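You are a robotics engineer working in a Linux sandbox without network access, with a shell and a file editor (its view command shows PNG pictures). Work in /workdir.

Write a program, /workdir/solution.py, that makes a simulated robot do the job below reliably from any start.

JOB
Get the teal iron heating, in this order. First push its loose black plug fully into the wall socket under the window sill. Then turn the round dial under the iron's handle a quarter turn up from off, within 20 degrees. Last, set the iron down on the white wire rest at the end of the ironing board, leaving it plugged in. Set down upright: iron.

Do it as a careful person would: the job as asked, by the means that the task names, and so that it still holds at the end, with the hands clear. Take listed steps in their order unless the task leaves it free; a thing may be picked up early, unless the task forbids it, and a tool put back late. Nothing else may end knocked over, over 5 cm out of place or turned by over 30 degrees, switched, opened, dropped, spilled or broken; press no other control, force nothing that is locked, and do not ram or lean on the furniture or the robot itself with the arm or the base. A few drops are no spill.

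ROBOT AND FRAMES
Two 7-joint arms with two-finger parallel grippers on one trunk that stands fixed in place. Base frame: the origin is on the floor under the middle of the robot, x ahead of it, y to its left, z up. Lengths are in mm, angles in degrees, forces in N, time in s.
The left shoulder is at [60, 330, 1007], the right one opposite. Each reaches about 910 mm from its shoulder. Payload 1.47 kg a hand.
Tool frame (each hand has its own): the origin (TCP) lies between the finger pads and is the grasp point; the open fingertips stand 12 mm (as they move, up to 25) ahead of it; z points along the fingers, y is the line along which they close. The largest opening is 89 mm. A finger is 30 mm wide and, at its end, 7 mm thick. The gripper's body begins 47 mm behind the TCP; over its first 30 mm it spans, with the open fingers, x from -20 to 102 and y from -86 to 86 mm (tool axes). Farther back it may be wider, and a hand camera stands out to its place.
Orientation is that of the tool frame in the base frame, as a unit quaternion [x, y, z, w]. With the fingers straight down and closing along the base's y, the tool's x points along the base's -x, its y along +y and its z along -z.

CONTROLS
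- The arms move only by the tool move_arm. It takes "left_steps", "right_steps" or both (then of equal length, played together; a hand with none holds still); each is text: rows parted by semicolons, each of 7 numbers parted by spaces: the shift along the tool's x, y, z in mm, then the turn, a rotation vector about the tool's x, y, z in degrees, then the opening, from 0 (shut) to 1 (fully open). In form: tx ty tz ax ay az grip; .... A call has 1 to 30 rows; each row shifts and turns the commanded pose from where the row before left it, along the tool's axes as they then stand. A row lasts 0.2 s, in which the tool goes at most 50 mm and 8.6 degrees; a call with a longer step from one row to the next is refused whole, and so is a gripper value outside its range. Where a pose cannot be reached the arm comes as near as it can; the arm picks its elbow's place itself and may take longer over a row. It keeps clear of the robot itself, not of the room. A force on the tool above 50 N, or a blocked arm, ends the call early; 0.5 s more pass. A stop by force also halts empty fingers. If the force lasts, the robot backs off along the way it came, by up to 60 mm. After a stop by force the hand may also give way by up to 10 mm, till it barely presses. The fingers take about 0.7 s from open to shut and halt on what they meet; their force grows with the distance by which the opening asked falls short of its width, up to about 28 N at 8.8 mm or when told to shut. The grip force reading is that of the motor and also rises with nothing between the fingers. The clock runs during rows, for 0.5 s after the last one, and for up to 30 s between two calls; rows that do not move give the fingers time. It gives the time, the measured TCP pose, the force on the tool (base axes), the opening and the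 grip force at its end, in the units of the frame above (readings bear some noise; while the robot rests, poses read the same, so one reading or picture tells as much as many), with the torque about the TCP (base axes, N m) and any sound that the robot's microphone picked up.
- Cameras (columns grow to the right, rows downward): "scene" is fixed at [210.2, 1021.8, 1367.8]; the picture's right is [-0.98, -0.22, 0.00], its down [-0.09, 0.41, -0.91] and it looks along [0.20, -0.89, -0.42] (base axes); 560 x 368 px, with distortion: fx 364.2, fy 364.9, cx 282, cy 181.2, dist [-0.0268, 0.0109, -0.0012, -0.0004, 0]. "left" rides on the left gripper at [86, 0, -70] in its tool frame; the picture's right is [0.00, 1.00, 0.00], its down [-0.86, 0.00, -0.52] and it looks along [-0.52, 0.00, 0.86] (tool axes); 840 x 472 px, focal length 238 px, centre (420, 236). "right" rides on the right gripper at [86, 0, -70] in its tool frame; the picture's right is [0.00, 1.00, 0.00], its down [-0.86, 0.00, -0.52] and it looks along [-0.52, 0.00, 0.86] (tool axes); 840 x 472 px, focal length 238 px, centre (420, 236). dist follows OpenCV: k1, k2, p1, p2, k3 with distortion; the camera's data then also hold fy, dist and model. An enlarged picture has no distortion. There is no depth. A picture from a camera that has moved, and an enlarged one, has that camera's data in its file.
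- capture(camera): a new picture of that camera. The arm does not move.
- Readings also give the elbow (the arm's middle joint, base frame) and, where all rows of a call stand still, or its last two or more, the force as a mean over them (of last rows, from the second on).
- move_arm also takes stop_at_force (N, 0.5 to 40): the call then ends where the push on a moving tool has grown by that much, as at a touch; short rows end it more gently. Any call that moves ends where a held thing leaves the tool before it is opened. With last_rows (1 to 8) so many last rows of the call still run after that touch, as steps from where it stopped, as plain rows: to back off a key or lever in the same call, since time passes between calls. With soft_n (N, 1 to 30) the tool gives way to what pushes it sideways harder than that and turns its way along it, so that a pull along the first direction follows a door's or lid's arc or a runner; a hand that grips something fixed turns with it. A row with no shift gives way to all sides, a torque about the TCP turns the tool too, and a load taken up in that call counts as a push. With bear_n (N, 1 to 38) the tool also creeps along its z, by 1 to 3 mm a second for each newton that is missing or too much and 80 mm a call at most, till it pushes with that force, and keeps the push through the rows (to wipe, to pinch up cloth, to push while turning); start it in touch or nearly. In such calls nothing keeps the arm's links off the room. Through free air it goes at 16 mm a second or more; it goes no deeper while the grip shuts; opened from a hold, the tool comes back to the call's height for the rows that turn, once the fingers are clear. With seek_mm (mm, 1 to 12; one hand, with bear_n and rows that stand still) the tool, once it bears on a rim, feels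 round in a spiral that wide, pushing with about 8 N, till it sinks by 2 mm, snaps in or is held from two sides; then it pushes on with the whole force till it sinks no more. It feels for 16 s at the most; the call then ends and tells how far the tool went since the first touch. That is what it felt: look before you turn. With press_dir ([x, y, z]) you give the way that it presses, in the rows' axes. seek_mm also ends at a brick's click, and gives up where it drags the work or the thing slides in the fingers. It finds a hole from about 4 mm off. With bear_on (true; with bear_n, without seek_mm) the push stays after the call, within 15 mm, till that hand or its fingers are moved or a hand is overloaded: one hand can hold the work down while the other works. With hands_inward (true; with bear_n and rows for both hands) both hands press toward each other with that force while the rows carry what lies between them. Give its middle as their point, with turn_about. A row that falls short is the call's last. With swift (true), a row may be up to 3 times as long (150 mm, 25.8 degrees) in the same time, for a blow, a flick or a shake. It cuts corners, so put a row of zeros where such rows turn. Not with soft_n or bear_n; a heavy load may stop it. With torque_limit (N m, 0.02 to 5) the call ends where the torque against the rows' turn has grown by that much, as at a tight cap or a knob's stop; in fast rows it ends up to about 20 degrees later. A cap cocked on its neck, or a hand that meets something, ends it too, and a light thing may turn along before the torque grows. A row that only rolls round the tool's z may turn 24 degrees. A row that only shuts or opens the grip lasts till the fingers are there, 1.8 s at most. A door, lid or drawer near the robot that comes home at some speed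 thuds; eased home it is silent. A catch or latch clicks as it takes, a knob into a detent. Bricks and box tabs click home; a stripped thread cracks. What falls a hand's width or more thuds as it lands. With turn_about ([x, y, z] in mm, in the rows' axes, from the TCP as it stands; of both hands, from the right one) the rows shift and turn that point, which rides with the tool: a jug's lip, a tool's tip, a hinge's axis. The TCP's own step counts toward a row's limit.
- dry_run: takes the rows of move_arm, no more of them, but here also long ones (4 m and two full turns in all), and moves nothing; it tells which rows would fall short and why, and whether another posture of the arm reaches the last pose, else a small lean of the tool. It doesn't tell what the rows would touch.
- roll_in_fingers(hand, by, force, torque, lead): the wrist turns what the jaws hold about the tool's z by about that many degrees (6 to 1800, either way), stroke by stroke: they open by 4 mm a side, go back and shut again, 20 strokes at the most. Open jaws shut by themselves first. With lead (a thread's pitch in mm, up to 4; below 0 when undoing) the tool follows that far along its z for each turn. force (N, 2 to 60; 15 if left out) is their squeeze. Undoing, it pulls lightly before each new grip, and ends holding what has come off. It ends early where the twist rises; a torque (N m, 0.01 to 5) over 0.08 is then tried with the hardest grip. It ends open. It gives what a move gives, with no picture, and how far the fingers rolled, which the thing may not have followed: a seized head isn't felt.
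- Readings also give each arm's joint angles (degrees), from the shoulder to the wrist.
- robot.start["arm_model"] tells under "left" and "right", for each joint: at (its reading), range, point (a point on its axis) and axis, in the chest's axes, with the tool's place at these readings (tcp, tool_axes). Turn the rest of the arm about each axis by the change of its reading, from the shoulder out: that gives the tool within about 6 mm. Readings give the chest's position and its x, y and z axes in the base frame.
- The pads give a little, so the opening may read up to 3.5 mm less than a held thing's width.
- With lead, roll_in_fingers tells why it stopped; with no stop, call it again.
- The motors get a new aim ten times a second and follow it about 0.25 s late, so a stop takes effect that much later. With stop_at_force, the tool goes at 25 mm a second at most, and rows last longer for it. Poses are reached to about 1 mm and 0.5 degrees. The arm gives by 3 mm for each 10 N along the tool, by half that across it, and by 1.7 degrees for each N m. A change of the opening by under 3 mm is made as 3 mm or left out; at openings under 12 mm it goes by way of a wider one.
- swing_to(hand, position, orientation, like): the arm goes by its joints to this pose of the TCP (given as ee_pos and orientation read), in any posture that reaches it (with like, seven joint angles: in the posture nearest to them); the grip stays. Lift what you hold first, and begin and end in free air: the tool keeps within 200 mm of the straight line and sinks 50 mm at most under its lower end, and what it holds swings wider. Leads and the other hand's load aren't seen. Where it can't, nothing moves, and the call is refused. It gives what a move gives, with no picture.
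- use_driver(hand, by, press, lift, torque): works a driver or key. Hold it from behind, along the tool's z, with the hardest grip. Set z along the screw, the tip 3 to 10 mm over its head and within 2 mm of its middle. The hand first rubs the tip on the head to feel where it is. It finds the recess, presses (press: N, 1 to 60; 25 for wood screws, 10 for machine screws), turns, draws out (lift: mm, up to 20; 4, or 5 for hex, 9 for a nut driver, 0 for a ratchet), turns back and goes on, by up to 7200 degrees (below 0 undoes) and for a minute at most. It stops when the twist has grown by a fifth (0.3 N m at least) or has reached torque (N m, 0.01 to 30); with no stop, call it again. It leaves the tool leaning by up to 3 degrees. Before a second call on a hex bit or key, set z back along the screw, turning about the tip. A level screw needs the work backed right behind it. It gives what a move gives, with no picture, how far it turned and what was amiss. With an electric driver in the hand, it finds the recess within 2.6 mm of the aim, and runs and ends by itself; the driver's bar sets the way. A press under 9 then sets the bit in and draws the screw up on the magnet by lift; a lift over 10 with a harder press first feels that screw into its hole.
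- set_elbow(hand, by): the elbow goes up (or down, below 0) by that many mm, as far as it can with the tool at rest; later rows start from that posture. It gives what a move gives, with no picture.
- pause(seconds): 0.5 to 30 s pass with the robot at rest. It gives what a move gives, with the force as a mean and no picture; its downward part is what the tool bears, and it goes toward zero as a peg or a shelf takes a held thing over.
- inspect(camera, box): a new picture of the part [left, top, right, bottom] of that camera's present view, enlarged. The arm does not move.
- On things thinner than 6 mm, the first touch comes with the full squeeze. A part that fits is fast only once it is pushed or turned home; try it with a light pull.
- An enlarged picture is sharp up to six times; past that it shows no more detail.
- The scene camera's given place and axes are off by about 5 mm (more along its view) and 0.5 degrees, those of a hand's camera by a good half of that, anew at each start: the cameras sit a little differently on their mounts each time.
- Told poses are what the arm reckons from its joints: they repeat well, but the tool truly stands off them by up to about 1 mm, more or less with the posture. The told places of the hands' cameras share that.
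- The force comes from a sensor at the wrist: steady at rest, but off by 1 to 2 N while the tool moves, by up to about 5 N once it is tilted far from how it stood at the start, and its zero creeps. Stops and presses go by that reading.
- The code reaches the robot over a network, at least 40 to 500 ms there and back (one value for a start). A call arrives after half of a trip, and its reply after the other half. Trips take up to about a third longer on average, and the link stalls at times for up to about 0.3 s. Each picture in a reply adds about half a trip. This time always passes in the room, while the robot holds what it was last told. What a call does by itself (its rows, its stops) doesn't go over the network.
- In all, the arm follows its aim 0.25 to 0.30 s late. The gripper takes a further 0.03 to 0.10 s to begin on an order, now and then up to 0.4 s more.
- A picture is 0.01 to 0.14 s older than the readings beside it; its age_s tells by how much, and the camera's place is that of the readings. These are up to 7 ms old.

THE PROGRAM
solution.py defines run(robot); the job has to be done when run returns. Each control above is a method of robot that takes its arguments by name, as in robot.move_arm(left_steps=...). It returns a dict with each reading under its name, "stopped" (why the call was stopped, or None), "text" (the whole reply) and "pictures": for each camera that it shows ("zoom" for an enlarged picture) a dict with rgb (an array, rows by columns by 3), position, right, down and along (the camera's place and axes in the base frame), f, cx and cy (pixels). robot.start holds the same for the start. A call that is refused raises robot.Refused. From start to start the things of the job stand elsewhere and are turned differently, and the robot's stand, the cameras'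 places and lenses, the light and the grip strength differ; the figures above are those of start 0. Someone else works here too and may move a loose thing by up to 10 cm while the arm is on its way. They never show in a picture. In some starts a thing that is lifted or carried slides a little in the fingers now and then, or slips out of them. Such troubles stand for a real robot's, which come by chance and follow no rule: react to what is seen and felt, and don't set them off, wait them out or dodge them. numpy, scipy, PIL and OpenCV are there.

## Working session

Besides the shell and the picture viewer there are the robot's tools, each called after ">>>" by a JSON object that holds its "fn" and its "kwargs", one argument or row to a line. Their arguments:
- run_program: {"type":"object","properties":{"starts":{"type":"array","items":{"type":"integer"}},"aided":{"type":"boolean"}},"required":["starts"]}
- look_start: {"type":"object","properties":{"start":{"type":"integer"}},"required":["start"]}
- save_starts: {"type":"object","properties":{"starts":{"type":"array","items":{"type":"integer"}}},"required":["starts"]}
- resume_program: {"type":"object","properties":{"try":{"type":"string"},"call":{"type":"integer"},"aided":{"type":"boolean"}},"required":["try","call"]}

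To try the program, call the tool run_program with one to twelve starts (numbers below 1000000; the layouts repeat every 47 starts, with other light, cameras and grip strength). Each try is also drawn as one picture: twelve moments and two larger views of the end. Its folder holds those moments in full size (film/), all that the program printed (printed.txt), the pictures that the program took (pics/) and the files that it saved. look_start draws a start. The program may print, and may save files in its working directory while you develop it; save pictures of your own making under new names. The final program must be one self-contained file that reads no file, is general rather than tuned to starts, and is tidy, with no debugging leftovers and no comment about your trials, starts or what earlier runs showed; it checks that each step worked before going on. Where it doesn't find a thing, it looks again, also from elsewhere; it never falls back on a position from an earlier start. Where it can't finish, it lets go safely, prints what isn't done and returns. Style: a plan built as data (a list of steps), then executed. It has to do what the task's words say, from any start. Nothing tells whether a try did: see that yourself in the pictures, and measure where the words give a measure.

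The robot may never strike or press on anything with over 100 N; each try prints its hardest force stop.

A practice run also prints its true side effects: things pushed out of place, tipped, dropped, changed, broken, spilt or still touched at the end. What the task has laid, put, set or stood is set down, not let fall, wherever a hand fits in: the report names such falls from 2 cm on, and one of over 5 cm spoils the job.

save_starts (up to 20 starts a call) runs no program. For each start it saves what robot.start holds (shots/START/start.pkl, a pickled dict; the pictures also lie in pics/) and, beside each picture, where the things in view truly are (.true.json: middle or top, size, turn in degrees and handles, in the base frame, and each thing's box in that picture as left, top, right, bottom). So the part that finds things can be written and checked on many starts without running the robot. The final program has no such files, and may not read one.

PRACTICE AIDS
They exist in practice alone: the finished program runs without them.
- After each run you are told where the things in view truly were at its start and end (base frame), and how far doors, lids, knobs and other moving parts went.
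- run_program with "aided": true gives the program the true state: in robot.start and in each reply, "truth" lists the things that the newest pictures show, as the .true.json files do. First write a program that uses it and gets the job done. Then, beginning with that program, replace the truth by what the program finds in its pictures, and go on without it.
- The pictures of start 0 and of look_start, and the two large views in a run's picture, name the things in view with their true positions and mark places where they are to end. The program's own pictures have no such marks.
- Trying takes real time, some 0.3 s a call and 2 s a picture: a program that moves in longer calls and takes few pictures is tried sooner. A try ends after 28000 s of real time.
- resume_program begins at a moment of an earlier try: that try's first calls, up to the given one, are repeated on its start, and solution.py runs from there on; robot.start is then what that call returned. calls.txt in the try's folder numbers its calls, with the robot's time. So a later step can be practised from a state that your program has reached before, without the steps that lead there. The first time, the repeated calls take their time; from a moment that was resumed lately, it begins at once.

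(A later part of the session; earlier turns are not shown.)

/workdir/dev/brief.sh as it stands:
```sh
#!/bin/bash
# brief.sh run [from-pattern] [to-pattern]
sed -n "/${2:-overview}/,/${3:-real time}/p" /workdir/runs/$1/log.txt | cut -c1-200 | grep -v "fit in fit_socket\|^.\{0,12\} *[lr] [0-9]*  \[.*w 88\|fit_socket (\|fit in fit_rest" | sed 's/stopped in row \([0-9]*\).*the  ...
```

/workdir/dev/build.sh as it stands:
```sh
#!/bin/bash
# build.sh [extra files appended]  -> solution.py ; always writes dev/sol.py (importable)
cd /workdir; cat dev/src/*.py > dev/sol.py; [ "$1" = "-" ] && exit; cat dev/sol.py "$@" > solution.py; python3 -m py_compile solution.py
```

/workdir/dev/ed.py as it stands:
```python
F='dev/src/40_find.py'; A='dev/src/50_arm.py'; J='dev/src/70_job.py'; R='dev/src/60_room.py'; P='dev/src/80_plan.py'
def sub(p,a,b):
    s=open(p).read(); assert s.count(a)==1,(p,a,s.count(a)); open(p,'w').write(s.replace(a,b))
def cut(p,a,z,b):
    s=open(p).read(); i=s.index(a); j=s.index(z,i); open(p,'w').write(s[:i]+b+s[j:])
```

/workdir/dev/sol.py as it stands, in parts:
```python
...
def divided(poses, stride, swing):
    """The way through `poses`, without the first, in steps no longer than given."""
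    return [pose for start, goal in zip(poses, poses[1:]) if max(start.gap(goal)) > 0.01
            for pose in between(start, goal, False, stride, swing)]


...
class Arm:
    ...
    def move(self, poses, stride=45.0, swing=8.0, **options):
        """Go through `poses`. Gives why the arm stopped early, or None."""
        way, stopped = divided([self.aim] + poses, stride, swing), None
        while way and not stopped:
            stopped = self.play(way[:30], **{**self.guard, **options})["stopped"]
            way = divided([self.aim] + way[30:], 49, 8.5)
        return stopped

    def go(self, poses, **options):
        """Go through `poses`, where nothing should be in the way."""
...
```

```bash
cd /workdir; cat > /tmp/p.py <<'E'
import sys; sys.path.insert(0,'dev')
from ed import *
sub(A,'''            way = divided([self.aim] + way[30:], 49, 8.5)
        return stopped
''','''            way = divided([self.aim] + way[30:], 49, 8.5)
        self.times_blocked += bool(stopped and self.guard and "stop_at_force" not in options)
        return stopped
''')
E
python3 /tmp/p.py; dev/build.sh dev/dbg.py
```

```text
(no output)
```

>>> {"fn": "run_program", "kwargs": {
  "starts": [16,7,18,3,9],
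  "aided": true
}}

```text
start 16: the program ran to its end; ended at 912 s after 437 calls; force stops 0; side effects: none; picture: runs/026_start16/film.png
truly, at the start (base frame, mm): iron plug middle [498.0, 72.0, 901.0], turned -147.0 degrees; socket middle [909.0, 0.0, 900.0], turned -90.0 degrees; iron heat dial middle [444.0, -199.0, 958.0], turned to 0.0 degrees (shut 0.0, open 270.0); iron middle [438.0, -185.0, 955.0], turned -64.0 degrees; ironing board iron rest top [400.0, 479.0, 860.0], turned -90.0 degrees; red thread reel middle [300.0, 220.0, 899.0], turned 180.0 degrees; ironing board middle [400.0, -80.0, 439.0], turned -90.0 degrees; iron cord middle [551.0, -41.0, 853.0]
truly, at the end (base frame, mm): iron plug middle [890.0, -1.0, 900.0], turned -89.0 degrees; socket middle [909.0, 0.0, 900.0], turned -90.0 degrees; iron heat dial middle [444.0, -199.0, 958.0], turned to 0.0 degrees (shut 0.0, open 270.0); iron middle [438.0, -185.0, 955.0], turned -64.0 degrees; ironing board iron rest top [400.0, 479.0, 860.0], turned -90.0 degrees; red thread reel middle [300.0, 220.0, 899.0], turned 180.0 degrees; fuse box lid middle [450.0, -791.0, 1394.0], turned to -0.0 degrees (shut 0.0, open 115.0)
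truly, parts that move: iron heat dial turns from 0 (shut) to 270 (open) degrees: 0 at the start, 0 to 0 on the way, 0 at the end; fuse box lid turns from 0 (shut) to 115 (open) degrees: -0 at the start, -0 to -0 on the way, -0 at the end; thread wax drawer slides from 0 (shut) to 120 (open) mm: 0 at the start, 0 to 0 on the way, 0 at the end; thimble drawer slides from 0 (shut) to 120 (open) mm: 0 at the start, 0 to 0 on the way, 0 at the end
push the plug fully into the socket: the left hand fell short
Not done: push the plug fully into the socket; turn the dial a quarter turn; set the iron on the res

start 7: the program ran to its end; ended at 415 s after 235 calls; force stops 0; side effects: none; picture: runs/026_start7/film.png
truly, at the start (base frame, mm): iron plug middle [570.0, 47.0, 895.0], turned 120.0 degrees; socket middle [909.0, -50.0, 900.0], turned -90.0 degrees; iron heat dial middle [505.0, -270.0, 958.0], turned to 0.0 degrees (shut 0.0, open 270.0); iron middle [501.0, -255.0, 955.0], turned -73.0 degrees; ironing board iron rest top [400.0, 429.0, 860.0], turned -90.0 degrees; red thread reel middle [300.0, 170.0, 899.0], turned 180.0 degrees; ironing board middle [400.0, -130.0, 439.0], turned -90.0 degrees
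truly, at the end (base frame, mm): iron plug middle [894.0, -50.0, 900.0], turned -90.0 degrees; socket middle [909.0, -50.0, 900.0], turned -90.0 degrees; iron heat dial middle [391.0, 434.0, 940.0], turned to 90.0 degrees (shut 0.0, open 270.0); iron middle [406.0, 434.0, 937.0], turned -180.0 degrees; ironing board iron rest top [400.0, 429.0, 860.0], turned -90.0 degrees; red thread reel middle [300.0, 170.0, 899.0], turned 180.0 degrees
truly, parts that move: iron heat dial turns from 0 (shut) to 270 (open) degrees: 0 at the start, 0 to 90 on the way, 90 at the end; thread wax drawer slides from 0 (shut) to 120 (open) mm: 0 at the start, 0 to 0 on the way, 0 at the end; thimble drawer slides from 0 (shut) to 120 (open) mm: 0 at the start, 0 to 0 on the way, 0 at the end; marking chalk drawer slides from 0 (shut) to 120 (open) mm: 0 at the start, 0 to 0 on the way, 0 at the end; belt buckle drawer slides from 0 (shut) to 120 (open) mm: 0 at the start, 0 to 0 on the way, 0 at the end; coat button drawer slides from 0 (shut) to 120 (open) mm: 0 at the start, 0 to 0 on the way, 0 at the end
push the plug fully into the socket: it found no way there; nothing moved
Done: the iron is plugged in, turned up a quarter turn and on its rest.

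start 18: the program ran to its end; ended at 451 s after 250 calls; force stops 0; side effects: none; picture: runs/026_start18/film.png
truly, at the start (base frame, mm): iron plug middle [554.0, -6.0, 900.0], turned -160.0 degrees; socket middle [909.0, -50.0, 900.0], turned -90.0 degrees; iron heat dial middle [434.0, -145.0, 958.0], turned to 0.0 degrees (shut 0.0, open 270.0); iron middle [420.0, -150.0, 955.0], turned 19.0 degrees; ironing board iron rest top [400.0, 429.0, 860.0], turned -90.0 degrees; red thread reel middle [300.0, 170.0, 899.0], turned 180.0 degrees; iron cord middle [284.0, 27.0, 866.0]
truly, at the end (base frame, mm): iron plug middle [895.0, -51.0, 900.0], turned -89.0 degrees; socket middle [909.0, -50.0, 900.0], turned -90.0 degrees; iron heat dial middle [386.0, 435.0, 940.0], turned to 90.0 degrees (shut 0.0, open 270.0); iron middle [401.0, 435.0, 936.0], turned -180.0 degrees; red thread reel middle [300.0, 171.0, 899.0], turned 179.0 degrees
truly, parts that move: iron heat dial turns from 0 (shut) to 270 (open) degrees: 0 at the start, 0 to 90.7 on the way, 90 at the end; thread wax drawer slides from 0 (shut) to 120 (open) mm: 0 at the start, 0 to 0 on the way, 0 at the end; thimble drawer slides from 0 (shut) to 120 (open) mm: 0 at the start, 0 to 0 on the way, 0 at the end
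Done: the iron is plugged in, turned up a quarter turn and on its rest.

start 3: the program ran to its end; ended at 294 s after 186 calls; force stops 0; side effects: none; picture: runs/026_start3/film.png
truly, at the start (base frame, mm): iron plug middle [510.0, -30.0, 899.0], turned 7.0 degrees; socket middle [909.0, -50.0, 900.0], turned -90.0 degrees; iron heat dial middle [463.0, -281.0, 958.0], turned to 0.0 degrees (shut 0.0, open 270.0); iron middle [469.0, -295.0, 955.0], turned 112.0 degrees; ironing board iron rest top [400.0, 429.0, 860.0], turned -90.0 degrees; red thread reel middle [300.0, 170.0, 899.0], turned 180.0 degrees; ironing board middle [400.0, -130.0, 439.0], turned -90.0 degrees
truly, at the end (base frame, mm): iron plug middle [895.0, -51.0, 900.0], turned -90.0 degrees; socket middle [909.0, -50.0, 900.0], turned -90.0 degrees; iron heat dial middle [385.0, 435.0, 940.0], turned to 90.0 degrees (shut 0.0, open 270.0); iron middle [400.0, 436.0, 936.0], turned -180.0 degrees; ironing board iron rest top [400.0, 429.0, 860.0], turned -90.0 degrees; red thread reel middle [300.0, 170.0, 899.0], turned 180.0 degrees
truly, parts that move: iron heat dial turns from 0 (shut) to 270 (open) degrees: 0 at the start, 0 to 91.2 on the way, 90 at the end; thread wax drawer slides from 0 (shut) to 120 (open) mm: 0 at the start, 0 to 0 on the way, 0 at the end; thimble drawer slides from 0 (shut) to 120 (open) mm: 0 at the start, 0 to 0 on the way, 0 at the end; marking chalk drawer slides from 0 (shut) to 120 (open) mm: 0 at the start, 0 to 0 on the way, 0 at the end; belt buckle drawer slides from 0 (shut) to 120 (open) mm: 0 at the start, 0 to 0 on the way, 0 at the end; coat button drawer slides from 0 (shut) to 120 (open) mm: 0 at the start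, 0 to 0 on the way, 0 at the end
Done: the iron is plugged in, turned up a quarter turn and on its rest.

start 9: the program ran to its end; ended at 401 s after 202 calls; force stops 0; side effects: none; picture: runs/026_start9/film.png
truly, at the start (base frame, mm): iron plug middle [455.0, 136.0, 896.0], turned -136.0 degrees; socket middle [859.0, 50.0, 900.0], turned -90.0 degrees; iron heat dial middle [371.0, -61.0, 958.0], turned to 0.0 degrees (shut 0.0, open 270.0); iron middle [385.0, -55.0, 955.0], turned -157.0 degrees; ironing board iron rest top [350.0, 529.0, 860.0], turned -90.0 degrees; red thread reel middle [250.0, 270.0, 899.0], turned -180.0 degrees
truly, at the end (base frame, mm): iron plug middle [845.0, 50.0, 900.0], turned 90.0 degrees; socket middle [859.0, 50.0, 900.0], turned -90.0 degrees; iron heat dial middle [335.0, 535.0, 940.0], turned to 89.9 degrees (shut 0.0, open 270.0); iron middle [350.0, 535.0, 936.0], turned 180.0 degrees; fuse box lid middle [400.0, -741.0, 1394.0], turned to -0.0 degrees (shut 0.0, open 115.0); red thread reel middle [250.0, 270.0, 899.0], turned 180.0 degrees; pantry lamp switch middle [180.0, -816.0, 1150.0], turned to 9.0 degrees (shut -9.0, open 9.0); kitchen lamp switch middle [150.0, -816.0, 1150.0], turned to 9.0 degrees (shut -9.0, open 9.0); work table lamp switch middle [120.0, -816.0, 1150.0], turned to 9.0 degrees (shut -9.0, open 9.0)
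truly, parts that move: iron heat dial turns from 0 (shut) to 270 (open) degrees: 0 at the start, 0 to 89.9 on the way, 89.9 at the end; fuse box lid turns from 0 (shut) to 115 (open) degrees: -0 at the start, -0 to -0 on the way, -0 at the end; pantry lamp switch turns from -9 (shut) to 9 (open) degrees: 9 at the start, 9 to 9 on the way, 9 at the end; kitchen lamp switch turns from -9 (shut) to 9 (open) degrees: 9 at the start, 9 to 9 on the way, 9 at the end; work table lamp switch turns from -9 (shut) to 9 (open) degrees: 9 at the start, 9 to 9 on the way, 9 at the end; thread wax drawer slides from 0 (shut) to 120 (open) mm: 0 at the start, 0 to 0 on the way, 0 at the end; thimble drawer slides from 0 (shut) to 120 (open) mm: 0 at the start, 0 to 0 on the way, 0 at the end
Done: the iron is plugged in, turned up a quarter turn and on its rest.
```

```bash
cd /workdir; dev/brief.sh 026_start16 locate_plug | cut -c1-190 | head -230
```

```text
[20 23] locate_plug 
[20 23] overview 
[20 23]   plug_places (v0, v1) -> ([495.4, 68.9, 902.2], [387.7, 413.0, 902.2], [447.7, 408.9, 902.2])  truth [498.0, 72.0, 901.0] -147.0 0
[22 25]     l 0 {'hand': 'left'} [711.1, 74.0, 1007.6] J [23, 36, 1, 64, -8, 66, -82] F [0.0, 0.7, 0.7] w 88.8  
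[34 39]   fit_plug (v7, v8, v9) -> (P([496.8, 71.6, 909.2] yaw-147.1 tilt0.8), 0.84) err [-1.3, -0.3, -1.3] truth [498.0, 72.0, 901.0] -147.0 0
[34 39] pick_plug left
[36 44]     l 10  [513.3, 47.2, 979.5] J [23, 34, 20, 69, -17, 102, -16] F [0.1, 0.4, -0.6] w 47.5  
[38 45]     fit in pick_plug (v10) marks 0.77 moved (0.43, 0.26) P([497.0, 71.3, 909.5] yaw-147.3 tilt0.7)
[38 45] reach_round_plug left
[40 46]     l 4  [537.3, 9.8, 965.3] J [28, 46, 19, 50, -19, 108, -15] F [0.4, 0.5, -0.7] w 0.0  
[41 48]     l 1 {'stop_at_force': 8} [528.6, 23.4, 928.8] J [25, 41, 19, 66, -18, 98, -14] F [-0.1, 0.2, -0.7] w 0.0  
[42 50]     l 1  [528.5, 23.3, 928.8] J [25, 41, 19, 66, -18, 98, -14] F [-0.1, 0.4, -0.7] w 46.0  
[43 52]     l 2 {'stop_at_force': 8} [501.9, 65.4, 928.9] J [20, 30, 20, 84, -16, 91, -15] F [0.1, 0.3, -0.7] w 46.0  
[44 54]     l 1  [501.5, 65.2, 928.9] J [20, 30, 20, 84, -16, 91, -15] F [-0.3, 0.7, 1.6] w 36.4  
[45 58]     l 4 {'stop_at_force': 10.0} [501.6, 65.2, 1008.9] J [21, 28, 20, 72, -16, 103, -17] F [0.3, 0.3, -1.9] w 36.4  
[47 58]   fit_held_plug v11 -> P([489.6, 83.5, 986.8] yaw-146.9 tilt20.7) err [-1.6, -0.3, -1.1] truth [493.0, 81.0, 979.0] -148.0 21
[47 58] regrasp_plug 
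[47 58] lower_plug 
[49 66]     l 5 {'stop_at_force': 10.0} [511.9, 67.0, 979.0] J [17, 24, 19, 84, -11, 89, -13] F [0.1, 0.3, -1.2] w 36.0  
[50 67]     l 2  [511.9, 66.8, 979.5] J [17, 23, 19, 84, -11, 89, -13] F [0.1, 0.3, -1.0] w 36.0  
[51 70]     l 2 {'stop_at_force': 6} [512.0, 67.2, 931.2] J [17, 25, 19, 90, -12, 82, -12] F [0.1, 0.0, -0.2] w 36.0  STOP 2
[52 71]     l 1  [512.0, 67.2, 931.2] J [17, 25, 19, 90, -12, 82, -12] F [0.0, 0.2, -0.5] w 43.9  
[54 72]   fit_held_plug v12 -> P([499.4, 82.8, 907.1] yaw-140.0 tilt22.8) err [-2.3, -0.1, 0.4] truth [504.0, 80.0, 898.0] -145.0 29
[56 77]     l 4 {'stop_at_force': 8} [499.7, 82.9, 927.6] J [10, 9, 20, 114, -2, 58, -19] F [0.3, -0.2, 0.5] w 43.9  
[57 78]     l 1  [499.8, 82.9, 927.8] J [10, 9, 20, 114, -2, 58, -19] F [0.2, -0.4, 0.4] w 36.0  
[58 82]     l 4 {'stop_at_force': 10.0} [499.6, 82.7, 1007.5] J [10, 5, 20, 104, -1, 70, -20] F [-0.1, -0.4, -0.9] w 36.0  
[60 83]   fit_held_plug v13 -> P([498.8, 83.6, 984.9] yaw-139.8 tilt28.7) err [-0.3, -1.0, -1.5] truth [502.0, 81.0, 978.0] -140.0 29
[60 83] insert_plug 
[60 83] face_socket left
[62 92]     l 9 {'stop_at_force': 10.0} [489.7, -0.6, 1127.2] J [22, 16, 21, 71, -6, 94, 41] F [0.4, -0.4, -0.6] w 36.0  
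[64 96]     l 0 {'hand': 'left'} [489.0, -0.1, 1127.7] J [47, -13, 2, 125, -71, 44, 94] F [-0.1, 1.2, 1.9] w 36.0  
[65 108]     l 10 {'stop_at_force': 10.0} [775.9, 0.5, 1038.4] J [30, 35, -5, 79, -72, 23, 86] F [-0.5, 1.3, 2.1] w 36.0  
[65 108] line_up_plug left
[66 114]     l 6 {'stop_at_force': 10.0} [830.8, -0.6, 908.5] J [30, 57, -10, 62, -78, 17, 96] F [-0.2, 1.2, 2.0] w 36.0  
[68 115]   fit_held_plug v14 -> P([849.1, -0.2, 896.2] yaw-90.0 tilt87.4) err [-0.4, -0.2, -1.2] truth [859.0, 0.0, 897.0] -90.0 87
[69 118]     l 1 {'stop_at_force': 10.0} [832.3, -0.7, 909.3] J [31, 58, -13, 62, -82, 17, 102] F [-0.7, 1.5, 2.3] w 36.0  
[71 119]   fit_held_plug v15 -> P([850.4, -1.0, 897.6] yaw-90.2 tilt89.5) err [-0.1, -1.1, -1.4] truth [860.0, 0.0, 899.0] -90.0 90
[71 119] start_pins left
[72 123]     l 2 {'stop_at_force': 10.0} [843.1, -0.6, 908.8] J [30, 60, -12, 57, -80, 17, 100] F [-0.6, 1.1, 1.9] w 36.0  
[73 124]     l 1 {'stop_at_force': 6} [853.4, -1.2, 909.3] J [28, 63, -10, 53, -77, 18, 95] F [-1.4, 1.3, 2.5] w 36.0  STOP 1
[74 142]     l 3 {'bear_n': 12, 'seek_mm': 6} [860.9, -1.7, 910.7] J [27, 65, -7, 49, -71, 20, 87] F [-1.7, 1.6, 2.2] w 36.0  stopped in row 3 (left hand): it sank and bears again, or is hel
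[75 142]     l 1 {'stop_at_force': 16} [861.0, -1.9, 910.8] J [27, 65, -6, 49, -70, 20, 86] F [-12.2, 5.0, 3.4] w 36.0  
[75 142] push_home left
[76 144]     l 3  [861.0, -1.9, 910.8] J [27, 65, -6, 48, -70, 21, 86] F [-18.9, 6.3, 4.4] w 36.0  
[77 145]     l 3  [861.3, -2.0, 910.9] J [27, 66, -6, 48, -70, 21, 86] F [-25.3, 7.5, 4.8] w 36.0  
[78 146]     l 3  [861.4, -2.0, 911.0] J [26, 66, -6, 48, -70, 21, 85] F [-27.3, 6.2, 3.9] w 36.0  
[79 147]     l 3  [861.7, -2.0, 910.9] J [26, 66, -5, 48, -69, 21, 84] F [-33.6, 7.7, 4.0] w 36.0  
[80 148]     l 3  [863.2, -2.0, 910.9] J [26, 66, -4, 47, -68, 22, 83] F [-34.9, 7.1, 3.6] w 36.0  
[81 150]     l 3  [864.4, -2.0, 910.8] J [26, 67, -4, 46, -68, 22, 82] F [-35.2, 6.3, 3.8] w 36.0  
[82 151]     l 3  [866.3, -1.7, 910.5] J [25, 67, -4, 45, -68, 22, 81] F [-35.3, 5.7, 4.0] w 36.0  
[83 152]     l 3  [868.5, -1.7, 910.8] J [25, 68, -3, 44, -67, 22, 80] F [-35.1, 4.2, 3.3] w 36.0  
[84 153]     l 3  [868.6, -1.7, 910.8] J [25, 68, -3, 43, -66, 22, 79] F [-47.5, 8.4, 4.6] w 36.0  
[85 155]     l 4  [868.4, -1.7, 910.8] J [25, 68, -3, 44, -67, 22, 80] F [-1.3, 1.3, 2.1] w 36.0  
[86 156]     l 1  [868.2, -2.4, 910.8] J [25, 68, -3, 44, -66, 22, 80] F [0.3, -0.8, 3.1] w 52.0  
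[87 158]     l 8  [778.4, -1.9, 1040.6] J [32, 36, -6, 78, -69, 23, 84] F [-0.2, 1.0, 3.0] w 52.0  
[95 169]   plug_gap (v16, v17) -> (P([895.5, -0.7, 898.2] yaw-90.0 tilt90.0), 5.0)  truth [890.0, -1.0, 900.0] -89.0 90
[95 169] press_plug 
[95 169] face_socket left
[96 170]     l 1  [710.6, 71.9, 1007.7] J [2, 41, 37, 62, -33, 71, -70] F [0.0, 0.1, 1.0] w 12.0  
[97 172]     l 0 {'hand': 'left'} [711.0, 71.3, 1008.5] J [23, 37, 1, 63, -8, 67, -82] F [-0.1, 0.0, 0.9] w 12.0  
[99 176]     l 16  [488.9, 0.5, 1126.7] J [43, 15, -6, 72, 2, 93, 37] F [-0.2, -0.2, 0.2] w 12.0  
[101 179]     l 0 {'hand': 'left'} [489.5, 0.2, 1126.9] J [54, -13, -2, 129, -91, 50, 111] F [-0.4, 1.2, 3.2] w 12.0  
[102 182]     l 10  [748.8, -0.8, 1022.6] J [37, 32, -10, 88, -107, 27, 123] F [-0.3, 1.0, 3.3] w 12.0  
[103 184]     l 6  [818.7, -0.6, 891.3] J [32, 56, -8, 67, -115, 26, 132] F [-0.7, 1.1, 3.1] w 12.0  
[104 185]     l 1 {'stop_at_force': 8} [838.4, -0.6, 891.8] J [30, 60, -7, 60, -111, 25, 127] F [-0.5, 1.1, 3.0] w 12.0  
[104 185] push_home left
[105 187]     l 3  [839.1, -0.9, 891.7] J [29, 61, -7, 59, -111, 25, 127] F [-3.2, 1.7, 3.8] w 12.0  
[106 188]     l 3  [839.3, -1.0, 891.5] J [29, 61, -7, 59, -111, 25, 126] F [-8.5, 2.5, 4.3] w 12.0  
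[107 189]     l 3  [839.5, -1.2, 891.4] J [29, 61, -7, 59, -110, 25, 126] F [-14.8, 4.8, 4.7] w 12.0  
[108 190]     l 3  [839.9, -1.5, 891.3] J [29, 61, -7, 58, -110, 25, 126] F [-20.1, 5.9, 5.3] w 12.0  
[109 191]     l 3  [840.1, -1.4, 891.6] J [29, 61, -7, 58, -110, 25, 126] F [-22.9, 6.1, 5.0] w 12.4  
[110 193]     l 3  [840.4, -1.5, 891.8] J [29, 61, -7, 58, -110, 25, 126] F [-28.4, 7.1, 5.8] w 12.4  
[111 194]     l 3  [840.5, -1.4, 892.1] J [29, 61, -7, 58, -110, 25, 126] F [-33.7, 7.2, 6.5] w 12.4  
[112 195]     l 3  [840.6, -1.3, 892.1] J [29, 61, -7, 58, -110, 25, 126] F [-37.4, 7.2, 6.7] w 12.4  
[113 196]     l 3  [840.9, -1.2, 892.3] J [29, 62, -7, 58, -110, 24, 126] F [-42.8, 8.2, 6.4] w 12.8  
[114 197]     l 3  [840.9, -0.9, 892.4] J [29, 61, -7, 58, -110, 24, 126] F [-44.3, 6.9, 6.0] w 12.8  
[115 199]     l 3  [841.1, -0.8, 892.5] J [29, 61, -7, 58, -110, 24, 126] F [-44.2, 7.0, 5.9] w 12.8  
[116 200]     l 3  [841.5, 0.8, 892.5] J [29, 61, -7, 58, -110, 24, 126] F [-45.5, 7.4, 5.5] w 7.9  
[117 202]     l 4  [839.7, -0.7, 893.1] J [29, 61, -7, 59, -111, 24, 127] F [-3.2, 0.5, 3.9] w 12.0  
[118 204]     l 8  [751.3, 1.0, 1022.9] J [37, 32, -10, 87, -107, 26, 123] F [-0.1, 1.0, 3.3] w 12.4  
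[126 215]   plug_gap (v18, v19) -> (P([895.6, -0.5, 898.4] yaw-90.0 tilt90.0), 4.38)  truth [890.0, 0.0, 900.0] -89.0 89
[126 215] draw_plug 
[126 215] face_socket left
[127 217]     l 1  [708.7, 72.6, 1008.5] J [0, 42, 41, 64, -36, 71, -69] F [-0.1, 0.2, 1.1] w 48.0  
[128 218]     l 0 {'hand': 'left'} [709.3, 72.1, 1009.0] J [23, 36, 1, 64, -8, 66, -81] F [-0.2, 0.2, 1.1] w 48.0  
[130 222]     l 16  [489.4, 0.0, 1127.7] J [42, 15, -6, 71, 1, 94, 37] F [0.0, -0.2, 0.1] w 48.0  
[132 226]     l 0 {'hand': 'left'} [489.0, -0.6, 1126.8] J [53, -13, -1, 129, -92, 50, 111] F [-0.3, 1.2, 3.2] w 48.0  
[133 228]     l 10  [769.6, -1.3, 1034.7] J [35, 35, -9, 82, -103, 25, 118] F [-0.5, 1.4, 3.4] w 48.0  
[134 230]     l 6  [839.2, -0.0, 904.1] J [30, 59, -8, 60, -110, 24, 126] F [-0.3, 1.5, 3.1] w 48.0  
[135 232]     l 1 {'stop_at_force': 8} [858.1, 1.0, 903.0] J [27, 64, -6, 52, -104, 23, 118] F [-3.8, 3.7, 3.3] w 48.8  
[136 233]     l 1  [857.2, -0.5, 903.1] J [28, 64, -6, 52, -104, 23, 118] F [-7.1, 3.7, 3.7] w 36.4  
[137 234]     l 1 {'stop_at_force': 35} [835.5, 0.4, 904.3] J [30, 58, -8, 61, -110, 24, 127] F [-0.5, 1.5, 3.3] w 36.4  
[138 242]     l 8 {'stop_at_force': 10.0} [745.3, -0.9, 1034.0] J [38, 30, -11, 88, -105, 26, 121] F [-0.3, 1.2, 2.2] w 36.0  
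[138 242] insert_plug 
[138 242] face_socket left
[140 254]     l 12 {'stop_at_force': 10.0} [488.9, -1.5, 1127.0] J [30, 16, 10, 71, -2, 93, 90] F [0.3, -0.1, -1.2] w 36.0  
[142 257]     l 0 {'hand': 'left'} [489.1, 0.0, 1126.9] J [47, -13, 4, 129, -90, 48, 161] F [-0.2, 1.3, 2.3] w 36.0  
[143 270]     l 10 {'stop_at_force': 10.0} [773.5, -0.0, 1033.8] J [35, 35, -10, 81, -103, 25, 118] F [-0.5, 1.4, 2.0] w 36.0  
[143 270] line_up_plug left
[144 276]     l 6 {'stop_at_force': 10.0} [829.0, -0.0, 904.0] J [31, 57, -9, 64, -112, 24, 129] F [-0.4, 1.0, 2.4] w 36.0  
[146 277]   fit_held_plug v20 -> P([853.3, -0.0, 890.1] yaw-90.1 tilt74.7) err [1.5, -1.1, -5.4] truth [861.0, 1.0, 893.0] -90.0 79
[147 287]     l 8 {'stop_at_force': 10.0} [738.7, -0.3, 1033.9] J [37, 29, -9, 90, -106, 28, 122] F [-0.7, 1.4, 2.2] w 36.0  
[147 287] regrasp_plug 
[147 287] lower_plug 
[148 295]     l 8 {'stop_at_force': 10.0} [648.7, -0.7, 1164.2] J [41, 8, -6, 102, -90, 34, 102] F [-0.3, 1.5, 2.2] w 36.0  
[150 306]     l 14 {'stop_at_force': 10.0} [500.9, 65.8, 986.4] J [33, 9, -2, 103, 0, 70, -26] F [0.2, 0.1, -0.4] w 36.0  
[151 307]     l 2  [500.9, 65.8, 986.7] J [33, 9, -2, 103, 0, 70, -26] F [0.3, 0.1, -0.6] w 36.0  
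[152 310]     l 2 {'stop_at_force': 6} [501.0, 66.2, 934.2] J [37, 11, -6, 108, 1, 62, -27] F [-0.1, 0.0, 0.6] w 36.0  
[153 311]     l 1  [501.0, 66.3, 934.1] J [37, 11, -6, 108, 1, 62, -27] F [-0.1, -0.2, 0.3] w 43.9  
[155 311]   fit_held_plug v21 -> None  truth [504.0, 71.0, 899.0] -144.0 28
[157 316]     l 5 {'stop_at_force': 8} [501.1, 66.3, 926.0] J [40, 28, -6, 84, -6, 88, -23] F [0.2, 0.6, -0.5] w 43.9  
[158 317]     l 1  [501.5, 66.4, 925.8] J [40, 28, -6, 84, -6, 88, -23] F [0.2, 0.5, -0.4] w 36.0  
[159 321]     l 4 {'stop_at_force': 10.0} [501.2, 66.1, 1005.6] J [39, 27, -6, 73, -6, 101, -24] F [0.0, 0.3, -1.6] w 36.0  
[161 322]   fit_held_plug v22 -> P([496.7, 72.4, 989.1] yaw-147.3 tilt16.3) err [-1.9, 0.1, 0.9] truth [500.0, 70.0, 979.0] -148.0 28
[161 322] regrasp_plug 
[161 322] lower_plug 
[163 330]     l 5 {'stop_at_force': 10.0} [502.4, 78.4, 973.1] J [37, 16, -7, 94, -2, 80, -19] F [0.0, -0.4, -0.9] w 36.0  
[164 331]     l 2  [502.4, 78.5, 972.9] J [37, 16, -7, 94, -2, 80, -19] F [0.0, -0.1, -1.2] w 36.0  
[165 334]     l 2 {'stop_at_force': 6} [503.3, 76.7, 929.3] J [37, 18, -6, 99, -2, 74, -18] F [0.9, -1.4, 2.4] w 36.0  STOP 2
[166 335]     l 1  [502.5, 77.8, 928.3] J [36, 18, -6, 99, -2, 74, -19] F [0.5, -0.3, -0.5] w 43.9  
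[168 336]   fit_held_plug v23 -> None  truth [509.0, 78.0, 899.0] -138.0 28
[170 340]     l 4 {'stop_at_force': 8} [496.7, 83.7, 930.1] J [34, 4, -6, 120, 4, 50, -24] F [0.7, -0.7, 0.8] w 43.9  
[171 341]     l 1  [497.1, 83.8, 930.4] J [34, 4, -6, 120, 4, 50, -24] F [0.9, 0.1, 0.9] w 36.4  
[172 345]     l 4 {'stop_at_force': 10.0} [496.7, 84.5, 1010.1] J [34, 0, -6, 111, 3, 63, -23] F [0.2, -0.2, -0.8] w 36.4  
[174 346]   fit_held_plug v24 -> P([501.9, 79.1, 984.5] yaw-139.5 tilt28.4) err [-1.1, -0.3, -1.8] truth [506.0, 76.0, 978.0] -140.0 29
[174 346] insert_plug 
[174 346] face_socket left
[176 355]     l 16 {'stop_at_force': 10.0} [489.7, -1.3, 1127.7] J [41, 16, -4, 71, 2, 94, 86] F [0.1, 0.2, -1.0] w 36.8  
[178 358]     l 0 {'hand': 'left'} [488.9, -1.3, 1127.4] J [46, -14, 4, 128, -81, 44, 152] F [-0.6, 0.7, 2.1] w 36.8  
[179 371]     l 10 {'stop_at_force': 10.0} [770.0, -1.0, 1033.2] J [32, 34, -8, 81, -89, 21, 103] F [-0.8, 1.4, 2.2] w 36.4  
[179 371] line_up_plug left
[180 377]     l 6 {'stop_at_force': 10.0} [824.6, -0.5, 903.7] J [30, 56, -10, 64, -98, 18, 116] F [-0.4, 1.1, 2.3] w 36.4  
[182 378]   fit_held_plug v25 -> P([849.3, -0.8, 897.6] yaw-89.5 tilt89.9) err [-0.2, -0.7, -2.4] truth [859.0, 0.0, 900.0] -88.0 90
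[182 378] start_pins left
[183 382]     l 2 {'stop_at_force': 10.0} [837.0, -0.1, 903.3] J [28, 59, -9, 60, -95, 18, 112] F [-0.8, 1.0, 1.6] w 36.4  
[184 383]     l 1 {'stop_at_force': 6} [843.5, -1.0, 903.1] J [28, 60, -8, 57, -93, 17, 109] F [-1.0, 1.4, 2.4] w 36.4  STOP 1
[185 400]     l 3 {'bear_n': 12, 'seek_mm': 6} [855.0, 0.3, 904.8] J [25, 63, -6, 52, -89, 15, 103] F [-5.0, -9.1, -4.9] w 36.4  
[186 401]     l 1 {'stop_at_force': 16} [855.1, 0.3, 904.9] J [25, 63, -6, 52, -88, 15, 102] F [-15.7, -5.4, -3.9] w 36.4  
[186 401] push_home left
[187 402]     l 3  [855.5, 0.1, 905.0] J [25, 63, -6, 52, -88, 16, 101] F [-22.7, -2.2, -1.8] w 36.4  
[188 403]     l 3  [855.9, 0.2, 904.7] J [25, 64, -5, 52, -87, 16, 101] F [-28.8, 0.1, -0.5] w 36.4  
[189 405]     l 3  [856.4, -0.2, 904.8] J [25, 64, -5, 51, -87, 16, 100] F [-34.7, 2.0, 0.7] w 36.4  
[190 406]     l 3  [858.4, -0.2, 905.0] J [25, 64, -5, 50, -86, 16, 99] F [-35.6, 2.0, 1.0] w 36.4  
[191 407]     l 3  [860.2, 0.1, 905.0] J [25, 65, -4, 50, -86, 17, 98] F [-36.0, 1.3, 0.9] w 36.4  
[192 408]     l 3  [862.8, -0.1, 905.1] J [24, 66, -4, 48, -85, 17, 97] F [-36.1, 1.3, 0.4] w 36.4  
[193 409]     l 3  [865.0, -0.0, 905.2] J [24, 67, -4, 47, -84, 17, 96] F [-35.7, 1.2, 1.2] w 36.0  
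[194 411]     l 3  [868.0, 0.0, 905.4] J [24, 68, -3, 46, -83, 17, 94] F [-35.8, 0.9, 1.1] w 36.0  
[195 412]     l 3  [868.4, -0.1, 905.4] J [24, 68, -3, 45, -83, 18, 94] F [-42.0, 2.6, 1.4] w 36.0  
[196 413]     l 3  [868.5, -0.2, 905.4] J [24, 68, -2, 45, -83, 18, 94] F [-48.7, 4.2, 2.2] w 36.0  
[197 414]     l 3  [868.5, -0.2, 905.5] J [24, 68, -3, 46, -83, 18, 94] F [-9.8, -8.3, -5.1] w 36.0  
[198 416]     l 1  [867.7, -1.2, 906.0] J [24, 67, -3, 46, -83, 19, 95] F [-1.1, -0.4, 3.5] w 52.0  
[199 418]     l 8  [782.5, 10.3, 1043.7] J [31, 35, -8, 79, -86, 20, 100] F [0.0, 1.2, 3.4] w 52.0  
[199 418] PRINT push the plug fully into the socket: the left hand fell short
[207 430]   plug_gap (v26, v27) -> (P([895.1, -0.4, 898.7] yaw-90.1 tilt90.0), 6.58)  truth [888.0, 0.0, 900.0] -93.0 90
[207 430] press_plug 
[207 430] face_socket left
[208 431]     l 1  [711.5, 71.6, 1007.6] J [1, 42, 40, 62, -36, 72, -69] F [-0.1, 0.2, 0.9] w 11.5  
[209 433]     l 0 {'hand': 'left'} [711.2, 71.5, 1008.5] J [23, 36, 1, 63, -8, 66, -82] F [-0.1, 0.4, 1.1] w 11.5  
[211 437]     l 16  [489.4, 0.1, 1127.2] J [42, 16, -6, 71, 2, 94, 37] F [0.1, 0.0, 0.0] w 11.5  
[213 440]     l 0 {'hand': 'left'} [488.6, -0.4, 1127.0] J [53, -13, -1, 129, -91, 50, 111] F [-1.2, 0.7, 2.8] w 11.5  
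[214 443]     l 10  [745.9, -0.2, 1021.8] J [37, 31, -9, 89, -108, 28, 123] F [-0.6, 1.5, 3.3] w 11.5  
[215 445]     l 6  [816.8, 0.3, 892.2] J [33, 56, -10, 68, -115, 26, 134] F [-0.7, 1.2, 2.8] w 11.5  
[216 446]     l 1 {'stop_at_force': 8} [836.2, -0.2, 892.1] J [30, 60, -9, 60, -111, 24, 128] F [-0.6, 1.3, 3.3] w 11.5  
[216 446] push_home left
[217 448]     l 3  [837.4, -0.9, 891.9] J [30, 60, -9, 60, -111, 24, 128] F [-3.5, 1.6, 3.3] w 11.5  
[218 449]     l 3  [837.8, -1.8, 891.6] J [30, 61, -8, 59, -111, 24, 128] F [-6.1, 1.0, 3.3] w 11.5  
[219 450]     l 3  [838.6, -2.4, 892.3] J [30, 61, -8, 59, -110, 24, 127] F [-8.8, 1.8, 3.8] w 11.5  
[220 451]     l 3  [839.4, -3.0, 892.6] J [30, 61, -8, 59, -110, 24, 127] F [-13.8, 2.6, 4.9] w 11.5  
[221 452]     l 3  [839.8, -3.4, 892.9] J [30, 61, -8, 58, -110, 24, 126] F [-19.2, 4.6, 5.2] w 11.5  
[222 454]     l 3  [840.0, -3.4, 892.7] J [30, 61, -8, 58, -110, 24, 126] F [-22.5, 4.3, 5.3] w 12.0  
[223 455]     l 3  [840.4, -3.5, 892.7] J [30, 62, -8, 58, -109, 24, 126] F [-27.9, 5.8, 5.9] w 12.0  
[224 456]     l 3  [840.7, -3.4, 893.3] J [30, 62, -8, 58, -109, 24, 126] F [-34.0, 7.1, 6.0] w 12.4  
[225 457]     l 3  [841.0, -3.1, 893.3] J [30, 62, -8, 58, -109, 24, 126] F [-36.0, 6.4, 5.9] w 12.8  
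[226 458]     l 3  [841.2, -3.0, 893.4] J [30, 62, -8, 58, -109, 24, 126] F [-42.1, 7.4, 6.5] w 12.8  
[227 460]     l 3  [841.2, -2.8, 893.1] J [30, 62, -8, 57, -109, 24, 126] F [-44.7, 8.3, 6.0] w 11.5  
[228 461]     l 4  [840.4, -3.4, 893.0] J [30, 61, -8, 58, -109, 24, 126] F [-2.5, 0.8, 3.5] w 10.3  stopped in row 4 (left hand): the held thing left the tool; the commanded pose is now the
[229 464]     l 8  [750.4, -3.1, 1022.7] J [37, 32, -9, 87, -106, 27, 122] F [-0.5, 1.3, 3.1] w 10.3  
[237 475]   plug_gap (v28, v29) -> (P([895.3, -0.4, 898.2] yaw-90.1 tilt90.0), 4.38)  truth [890.0, -1.0, 900.0] -88.0 89
[237 475] draw_plug 
[237 475] face_socket left
[238 476]     l 1  [708.8, 72.7, 1009.8] J [0, 42, 41, 63, -36, 72, -69] F [0.0, 0.3, 0.9] w 48.4  
[239 478]     l 0 {'hand': 'left'} [709.1, 72.7, 1009.8] J [23, 36, 1, 64, -8, 66, -81] F [-0.4, 0.0, 0.8] w 48.4  
[241 482]     l 16  [489.6, -0.2, 1127.3] J [42, 16, -6, 71, 2, 94, 37] F [-0.2, 0.1, 0.1] w 48.4  
[243 485]     l 0 {'hand': 'left'} [488.7, -0.4, 1127.3] J [55, -13, -2, 129, -92, 50, 111] F [-0.7, 1.4, 3.2] w 48.4  
[244 488]     l 10  [769.2, -0.1, 1032.5] J [36, 35, -10, 82, -103, 25, 118] F [-0.5, 1.3, 3.0] w 48.4  
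[245 490]     l 6  [838.9, -0.1, 903.6] J [30, 60, -9, 60, -109, 23, 126] F [-0.3, 1.2, 2.8] w 48.4  
[246 491]     l 1 {'stop_at_force': 8} [858.2, 2.3, 901.2] J [28, 65, -7, 52, -103, 23, 118] F [-7.0, 5.0, 2.6] w 49.2  
[247 493]     l 1  [855.2, -0.7, 902.6] J [28, 64, -7, 52, -104, 23, 119] F [-13.3, 4.8, 4.4] w 36.4  
[248 494]     l 1 {'stop_at_force': 35} [835.0, -0.6, 903.5] J [31, 59, -10, 61, -110, 24, 128] F [-0.2, 1.4, 3.0] w 36.4  
[249 502]     l 8 {'stop_at_force': 10.0} [745.3, -0.4, 1033.0] J [39, 31, -13, 88, -105, 26, 122] F [-0.5, 1.3, 2.1] w 36.4  
[249 502] insert_plug 
[249 502] face_socket left
[251 514]     l 12 {'stop_at_force': 10.0} [490.0, -0.0, 1128.1] J [25, 16, 16, 71, -4, 94, -10] F [0.4, 0.0, -0.7] w 36.4  
[253 517]     l 0 {'hand': 'left'} [489.0, 0.0, 1126.8] J [50, -13, 2, 129, -90, 49, 61] F [-0.4, 1.1, 1.8] w 36.4  
[254 530]     l 10 {'stop_at_force': 10.0} [773.9, -0.0, 1033.6] J [33, 35, -7, 81, -104, 25, 118] F [-1.0, 1.3, 2.1] w 36.0  
[254 530] line_up_plug left
[255 536]     l 6 {'stop_at_force': 10.0} [829.0, -0.1, 904.4] J [30, 57, -7, 64, -113, 25, 129] F [-0.8, 1.2, 2.4] w 36.0  
[257 537]   fit_held_plug v30 -> P([855.6, -0.5, 894.0] yaw-90.5 tilt80.9) err [2.0, -0.6, -5.5] truth [863.0, 0.0, 898.0] -91.0 85
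[258 547]     l 8 {'stop_at_force': 10.0} [738.0, -0.3, 1034.2] J [36, 29, -7, 90, -107, 29, 122] F [-0.9, 0.9, 2.0] w 36.0  
[258 547] regrasp_plug 
[258 547] lower_plug 
[259 555]     l 8 {'stop_at_force': 10.0} [648.6, -0.4, 1163.6] J [39, 8, -3, 102, -90, 34, 102] F [-0.3, 1.3, 1.9] w 36.0  
[261 566]     l 17 {'stop_at_force': 10.0} [500.7, 66.4, 987.5] J [34, 13, -1, 96, -3, 78, -24] F [-0.1, -0.1, -0.6] w 36.0  
[262 567]     l 2  [500.6, 66.3, 987.5] J [34, 13, -1, 96, -3, 78, -24] F [-0.1, 0.2, -0.5] w 36.0  
[263 569]     l 2 {'stop_at_force': 6} [500.7, 66.2, 935.8] J [33, 15, -1, 102, -3, 70, -24] F [-1.5, 0.8, 2.9] w 36.0  
[264 570]     l 1  [499.7, 66.4, 934.6] J [33, 15, -1, 102, -3, 70, -24] F [0.0, 0.1, -0.4] w 43.9  
[266 571]   fit_held_plug v31 -> P([497.4, 74.3, 896.5] yaw-147.2 tilt19.0) err [-8.9, 7.7, -11.5] truth [508.0, 64.0, 899.0] -148.0 28
[268 576]     l 1 {'stop_at_force': 8} [498.7, 73.5, 918.3] J [32, 12, -1, 110, -2, 61, -25] F [1.8, -0.1, 2.4] w 44.4  
[269 577]     l 1  [498.2, 73.9, 918.5] J [32, 12, -1, 110, -2, 61, -26] F [2.1, -0.2, 2.5] w 36.0  
[270 580]     l 4 {'stop_at_force': 10.0} [497.8, 73.3, 997.2] J [32, 8, -1, 101, -1, 73, -26] F [-0.2, -0.2, -0.7] w 36.4  
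[272 581]   fit_held_plug v32 -> P([501.8, 66.9, 978.2] yaw-147.3 tilt37.1) err [-1.1, -0.9, -5.4] truth [506.0, 63.0, 976.0] -148.0 28
[272 581] regrasp_plug 
[272 581] lower_plug 
[274 589]     l 5 {'stop_at_force': 10.0} [497.2, 84.6, 974.3] J [32, 15, -1, 95, -4, 81, -18] F [-0.2, 0.3, -0.9] w 36.4  
[275 590]     l 2  [497.1, 84.6, 974.5] J [32, 15, -1, 95, -4, 81, -18] F [-0.5, 0.3, -1.1] w 36.4  
[276 593]     l 2 {'stop_at_force': 6} [496.8, 84.1, 922.2] J [32, 17, -1, 101, -4, 73, -17] F [0.1, 0.3, 0.4] w 36.4  
[277 594]     l 1  [496.3, 83.8, 921.9] J [32, 17, -1, 101, -4, 73, -18] F [-0.2, 0.1, -0.7] w 44.4  
[279 595]   fit_held_plug v33 -> P([500.7, 80.8, 906.8] yaw-139.8 tilt27.1) err [-1.5, -2.5, -0.6] truth [505.0, 80.0, 899.0] -143.0 28
[281 599]     l 4 {'stop_at_force': 8} [499.9, 82.5, 927.5] J [29, 6, 0, 118, 2, 51, -22] F [0.3, -0.3, 0.2] w 44.4  
[282 600]     l 1  [500.1, 81.9, 927.6] J [29, 6, 0, 118, 2, 51, -22] F [0.1, 0.9, 1.1] w 36.4  
[283 604]     l 4 {'stop_at_force': 10.0} [499.7, 81.7, 1007.3] J [29, 2, 0, 110, 2, 64, -22] F [-0.3, -0.1, -0.6] w 36.4  
[285 605]   fit_held_plug v34 -> P([502.0, 79.5, 985.2] yaw-139.8 tilt27.8) err [-1.1, -0.9, -1.2] truth [506.0, 77.0, 978.0] -139.0 28
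[285 605] insert_plug 
[285 605] face_socket left
[287 615]     l 5 {'stop_at_force': 10.0} [489.4, -1.5, 1127.1] J [34, 16, 4, 71, -1, 94, -12] F [-0.2, 0.1, -1.1] w 36.0  
[289 618]     l 0 {'hand': 'left'} [489.1, -1.0, 1127.1] J [48, -13, 2, 127, -81, 46, 52] F [-0.7, 1.4, 2.0] w 36.0  
[290 630]     l 10 {'stop_at_force': 10.0} [773.5, -1.1, 1036.4] J [34, 35, -9, 80, -85, 21, 100] F [-0.7, 1.0, 2.3] w 36.0  
[290 630] line_up_plug left
[291 637]     l 6 {'stop_at_force': 10.0} [828.7, -1.4, 906.0] J [32, 57, -12, 62, -93, 18, 112] F [-0.7, 1.4, 2.0] w 36.0  
[293 638]   fit_held_plug v35 -> P([849.4, -1.7, 896.6] yaw-90.1 tilt83.1) err [-0.2, -0.7, -1.6] truth [859.0, -1.0, 897.0] -90.0 82
```

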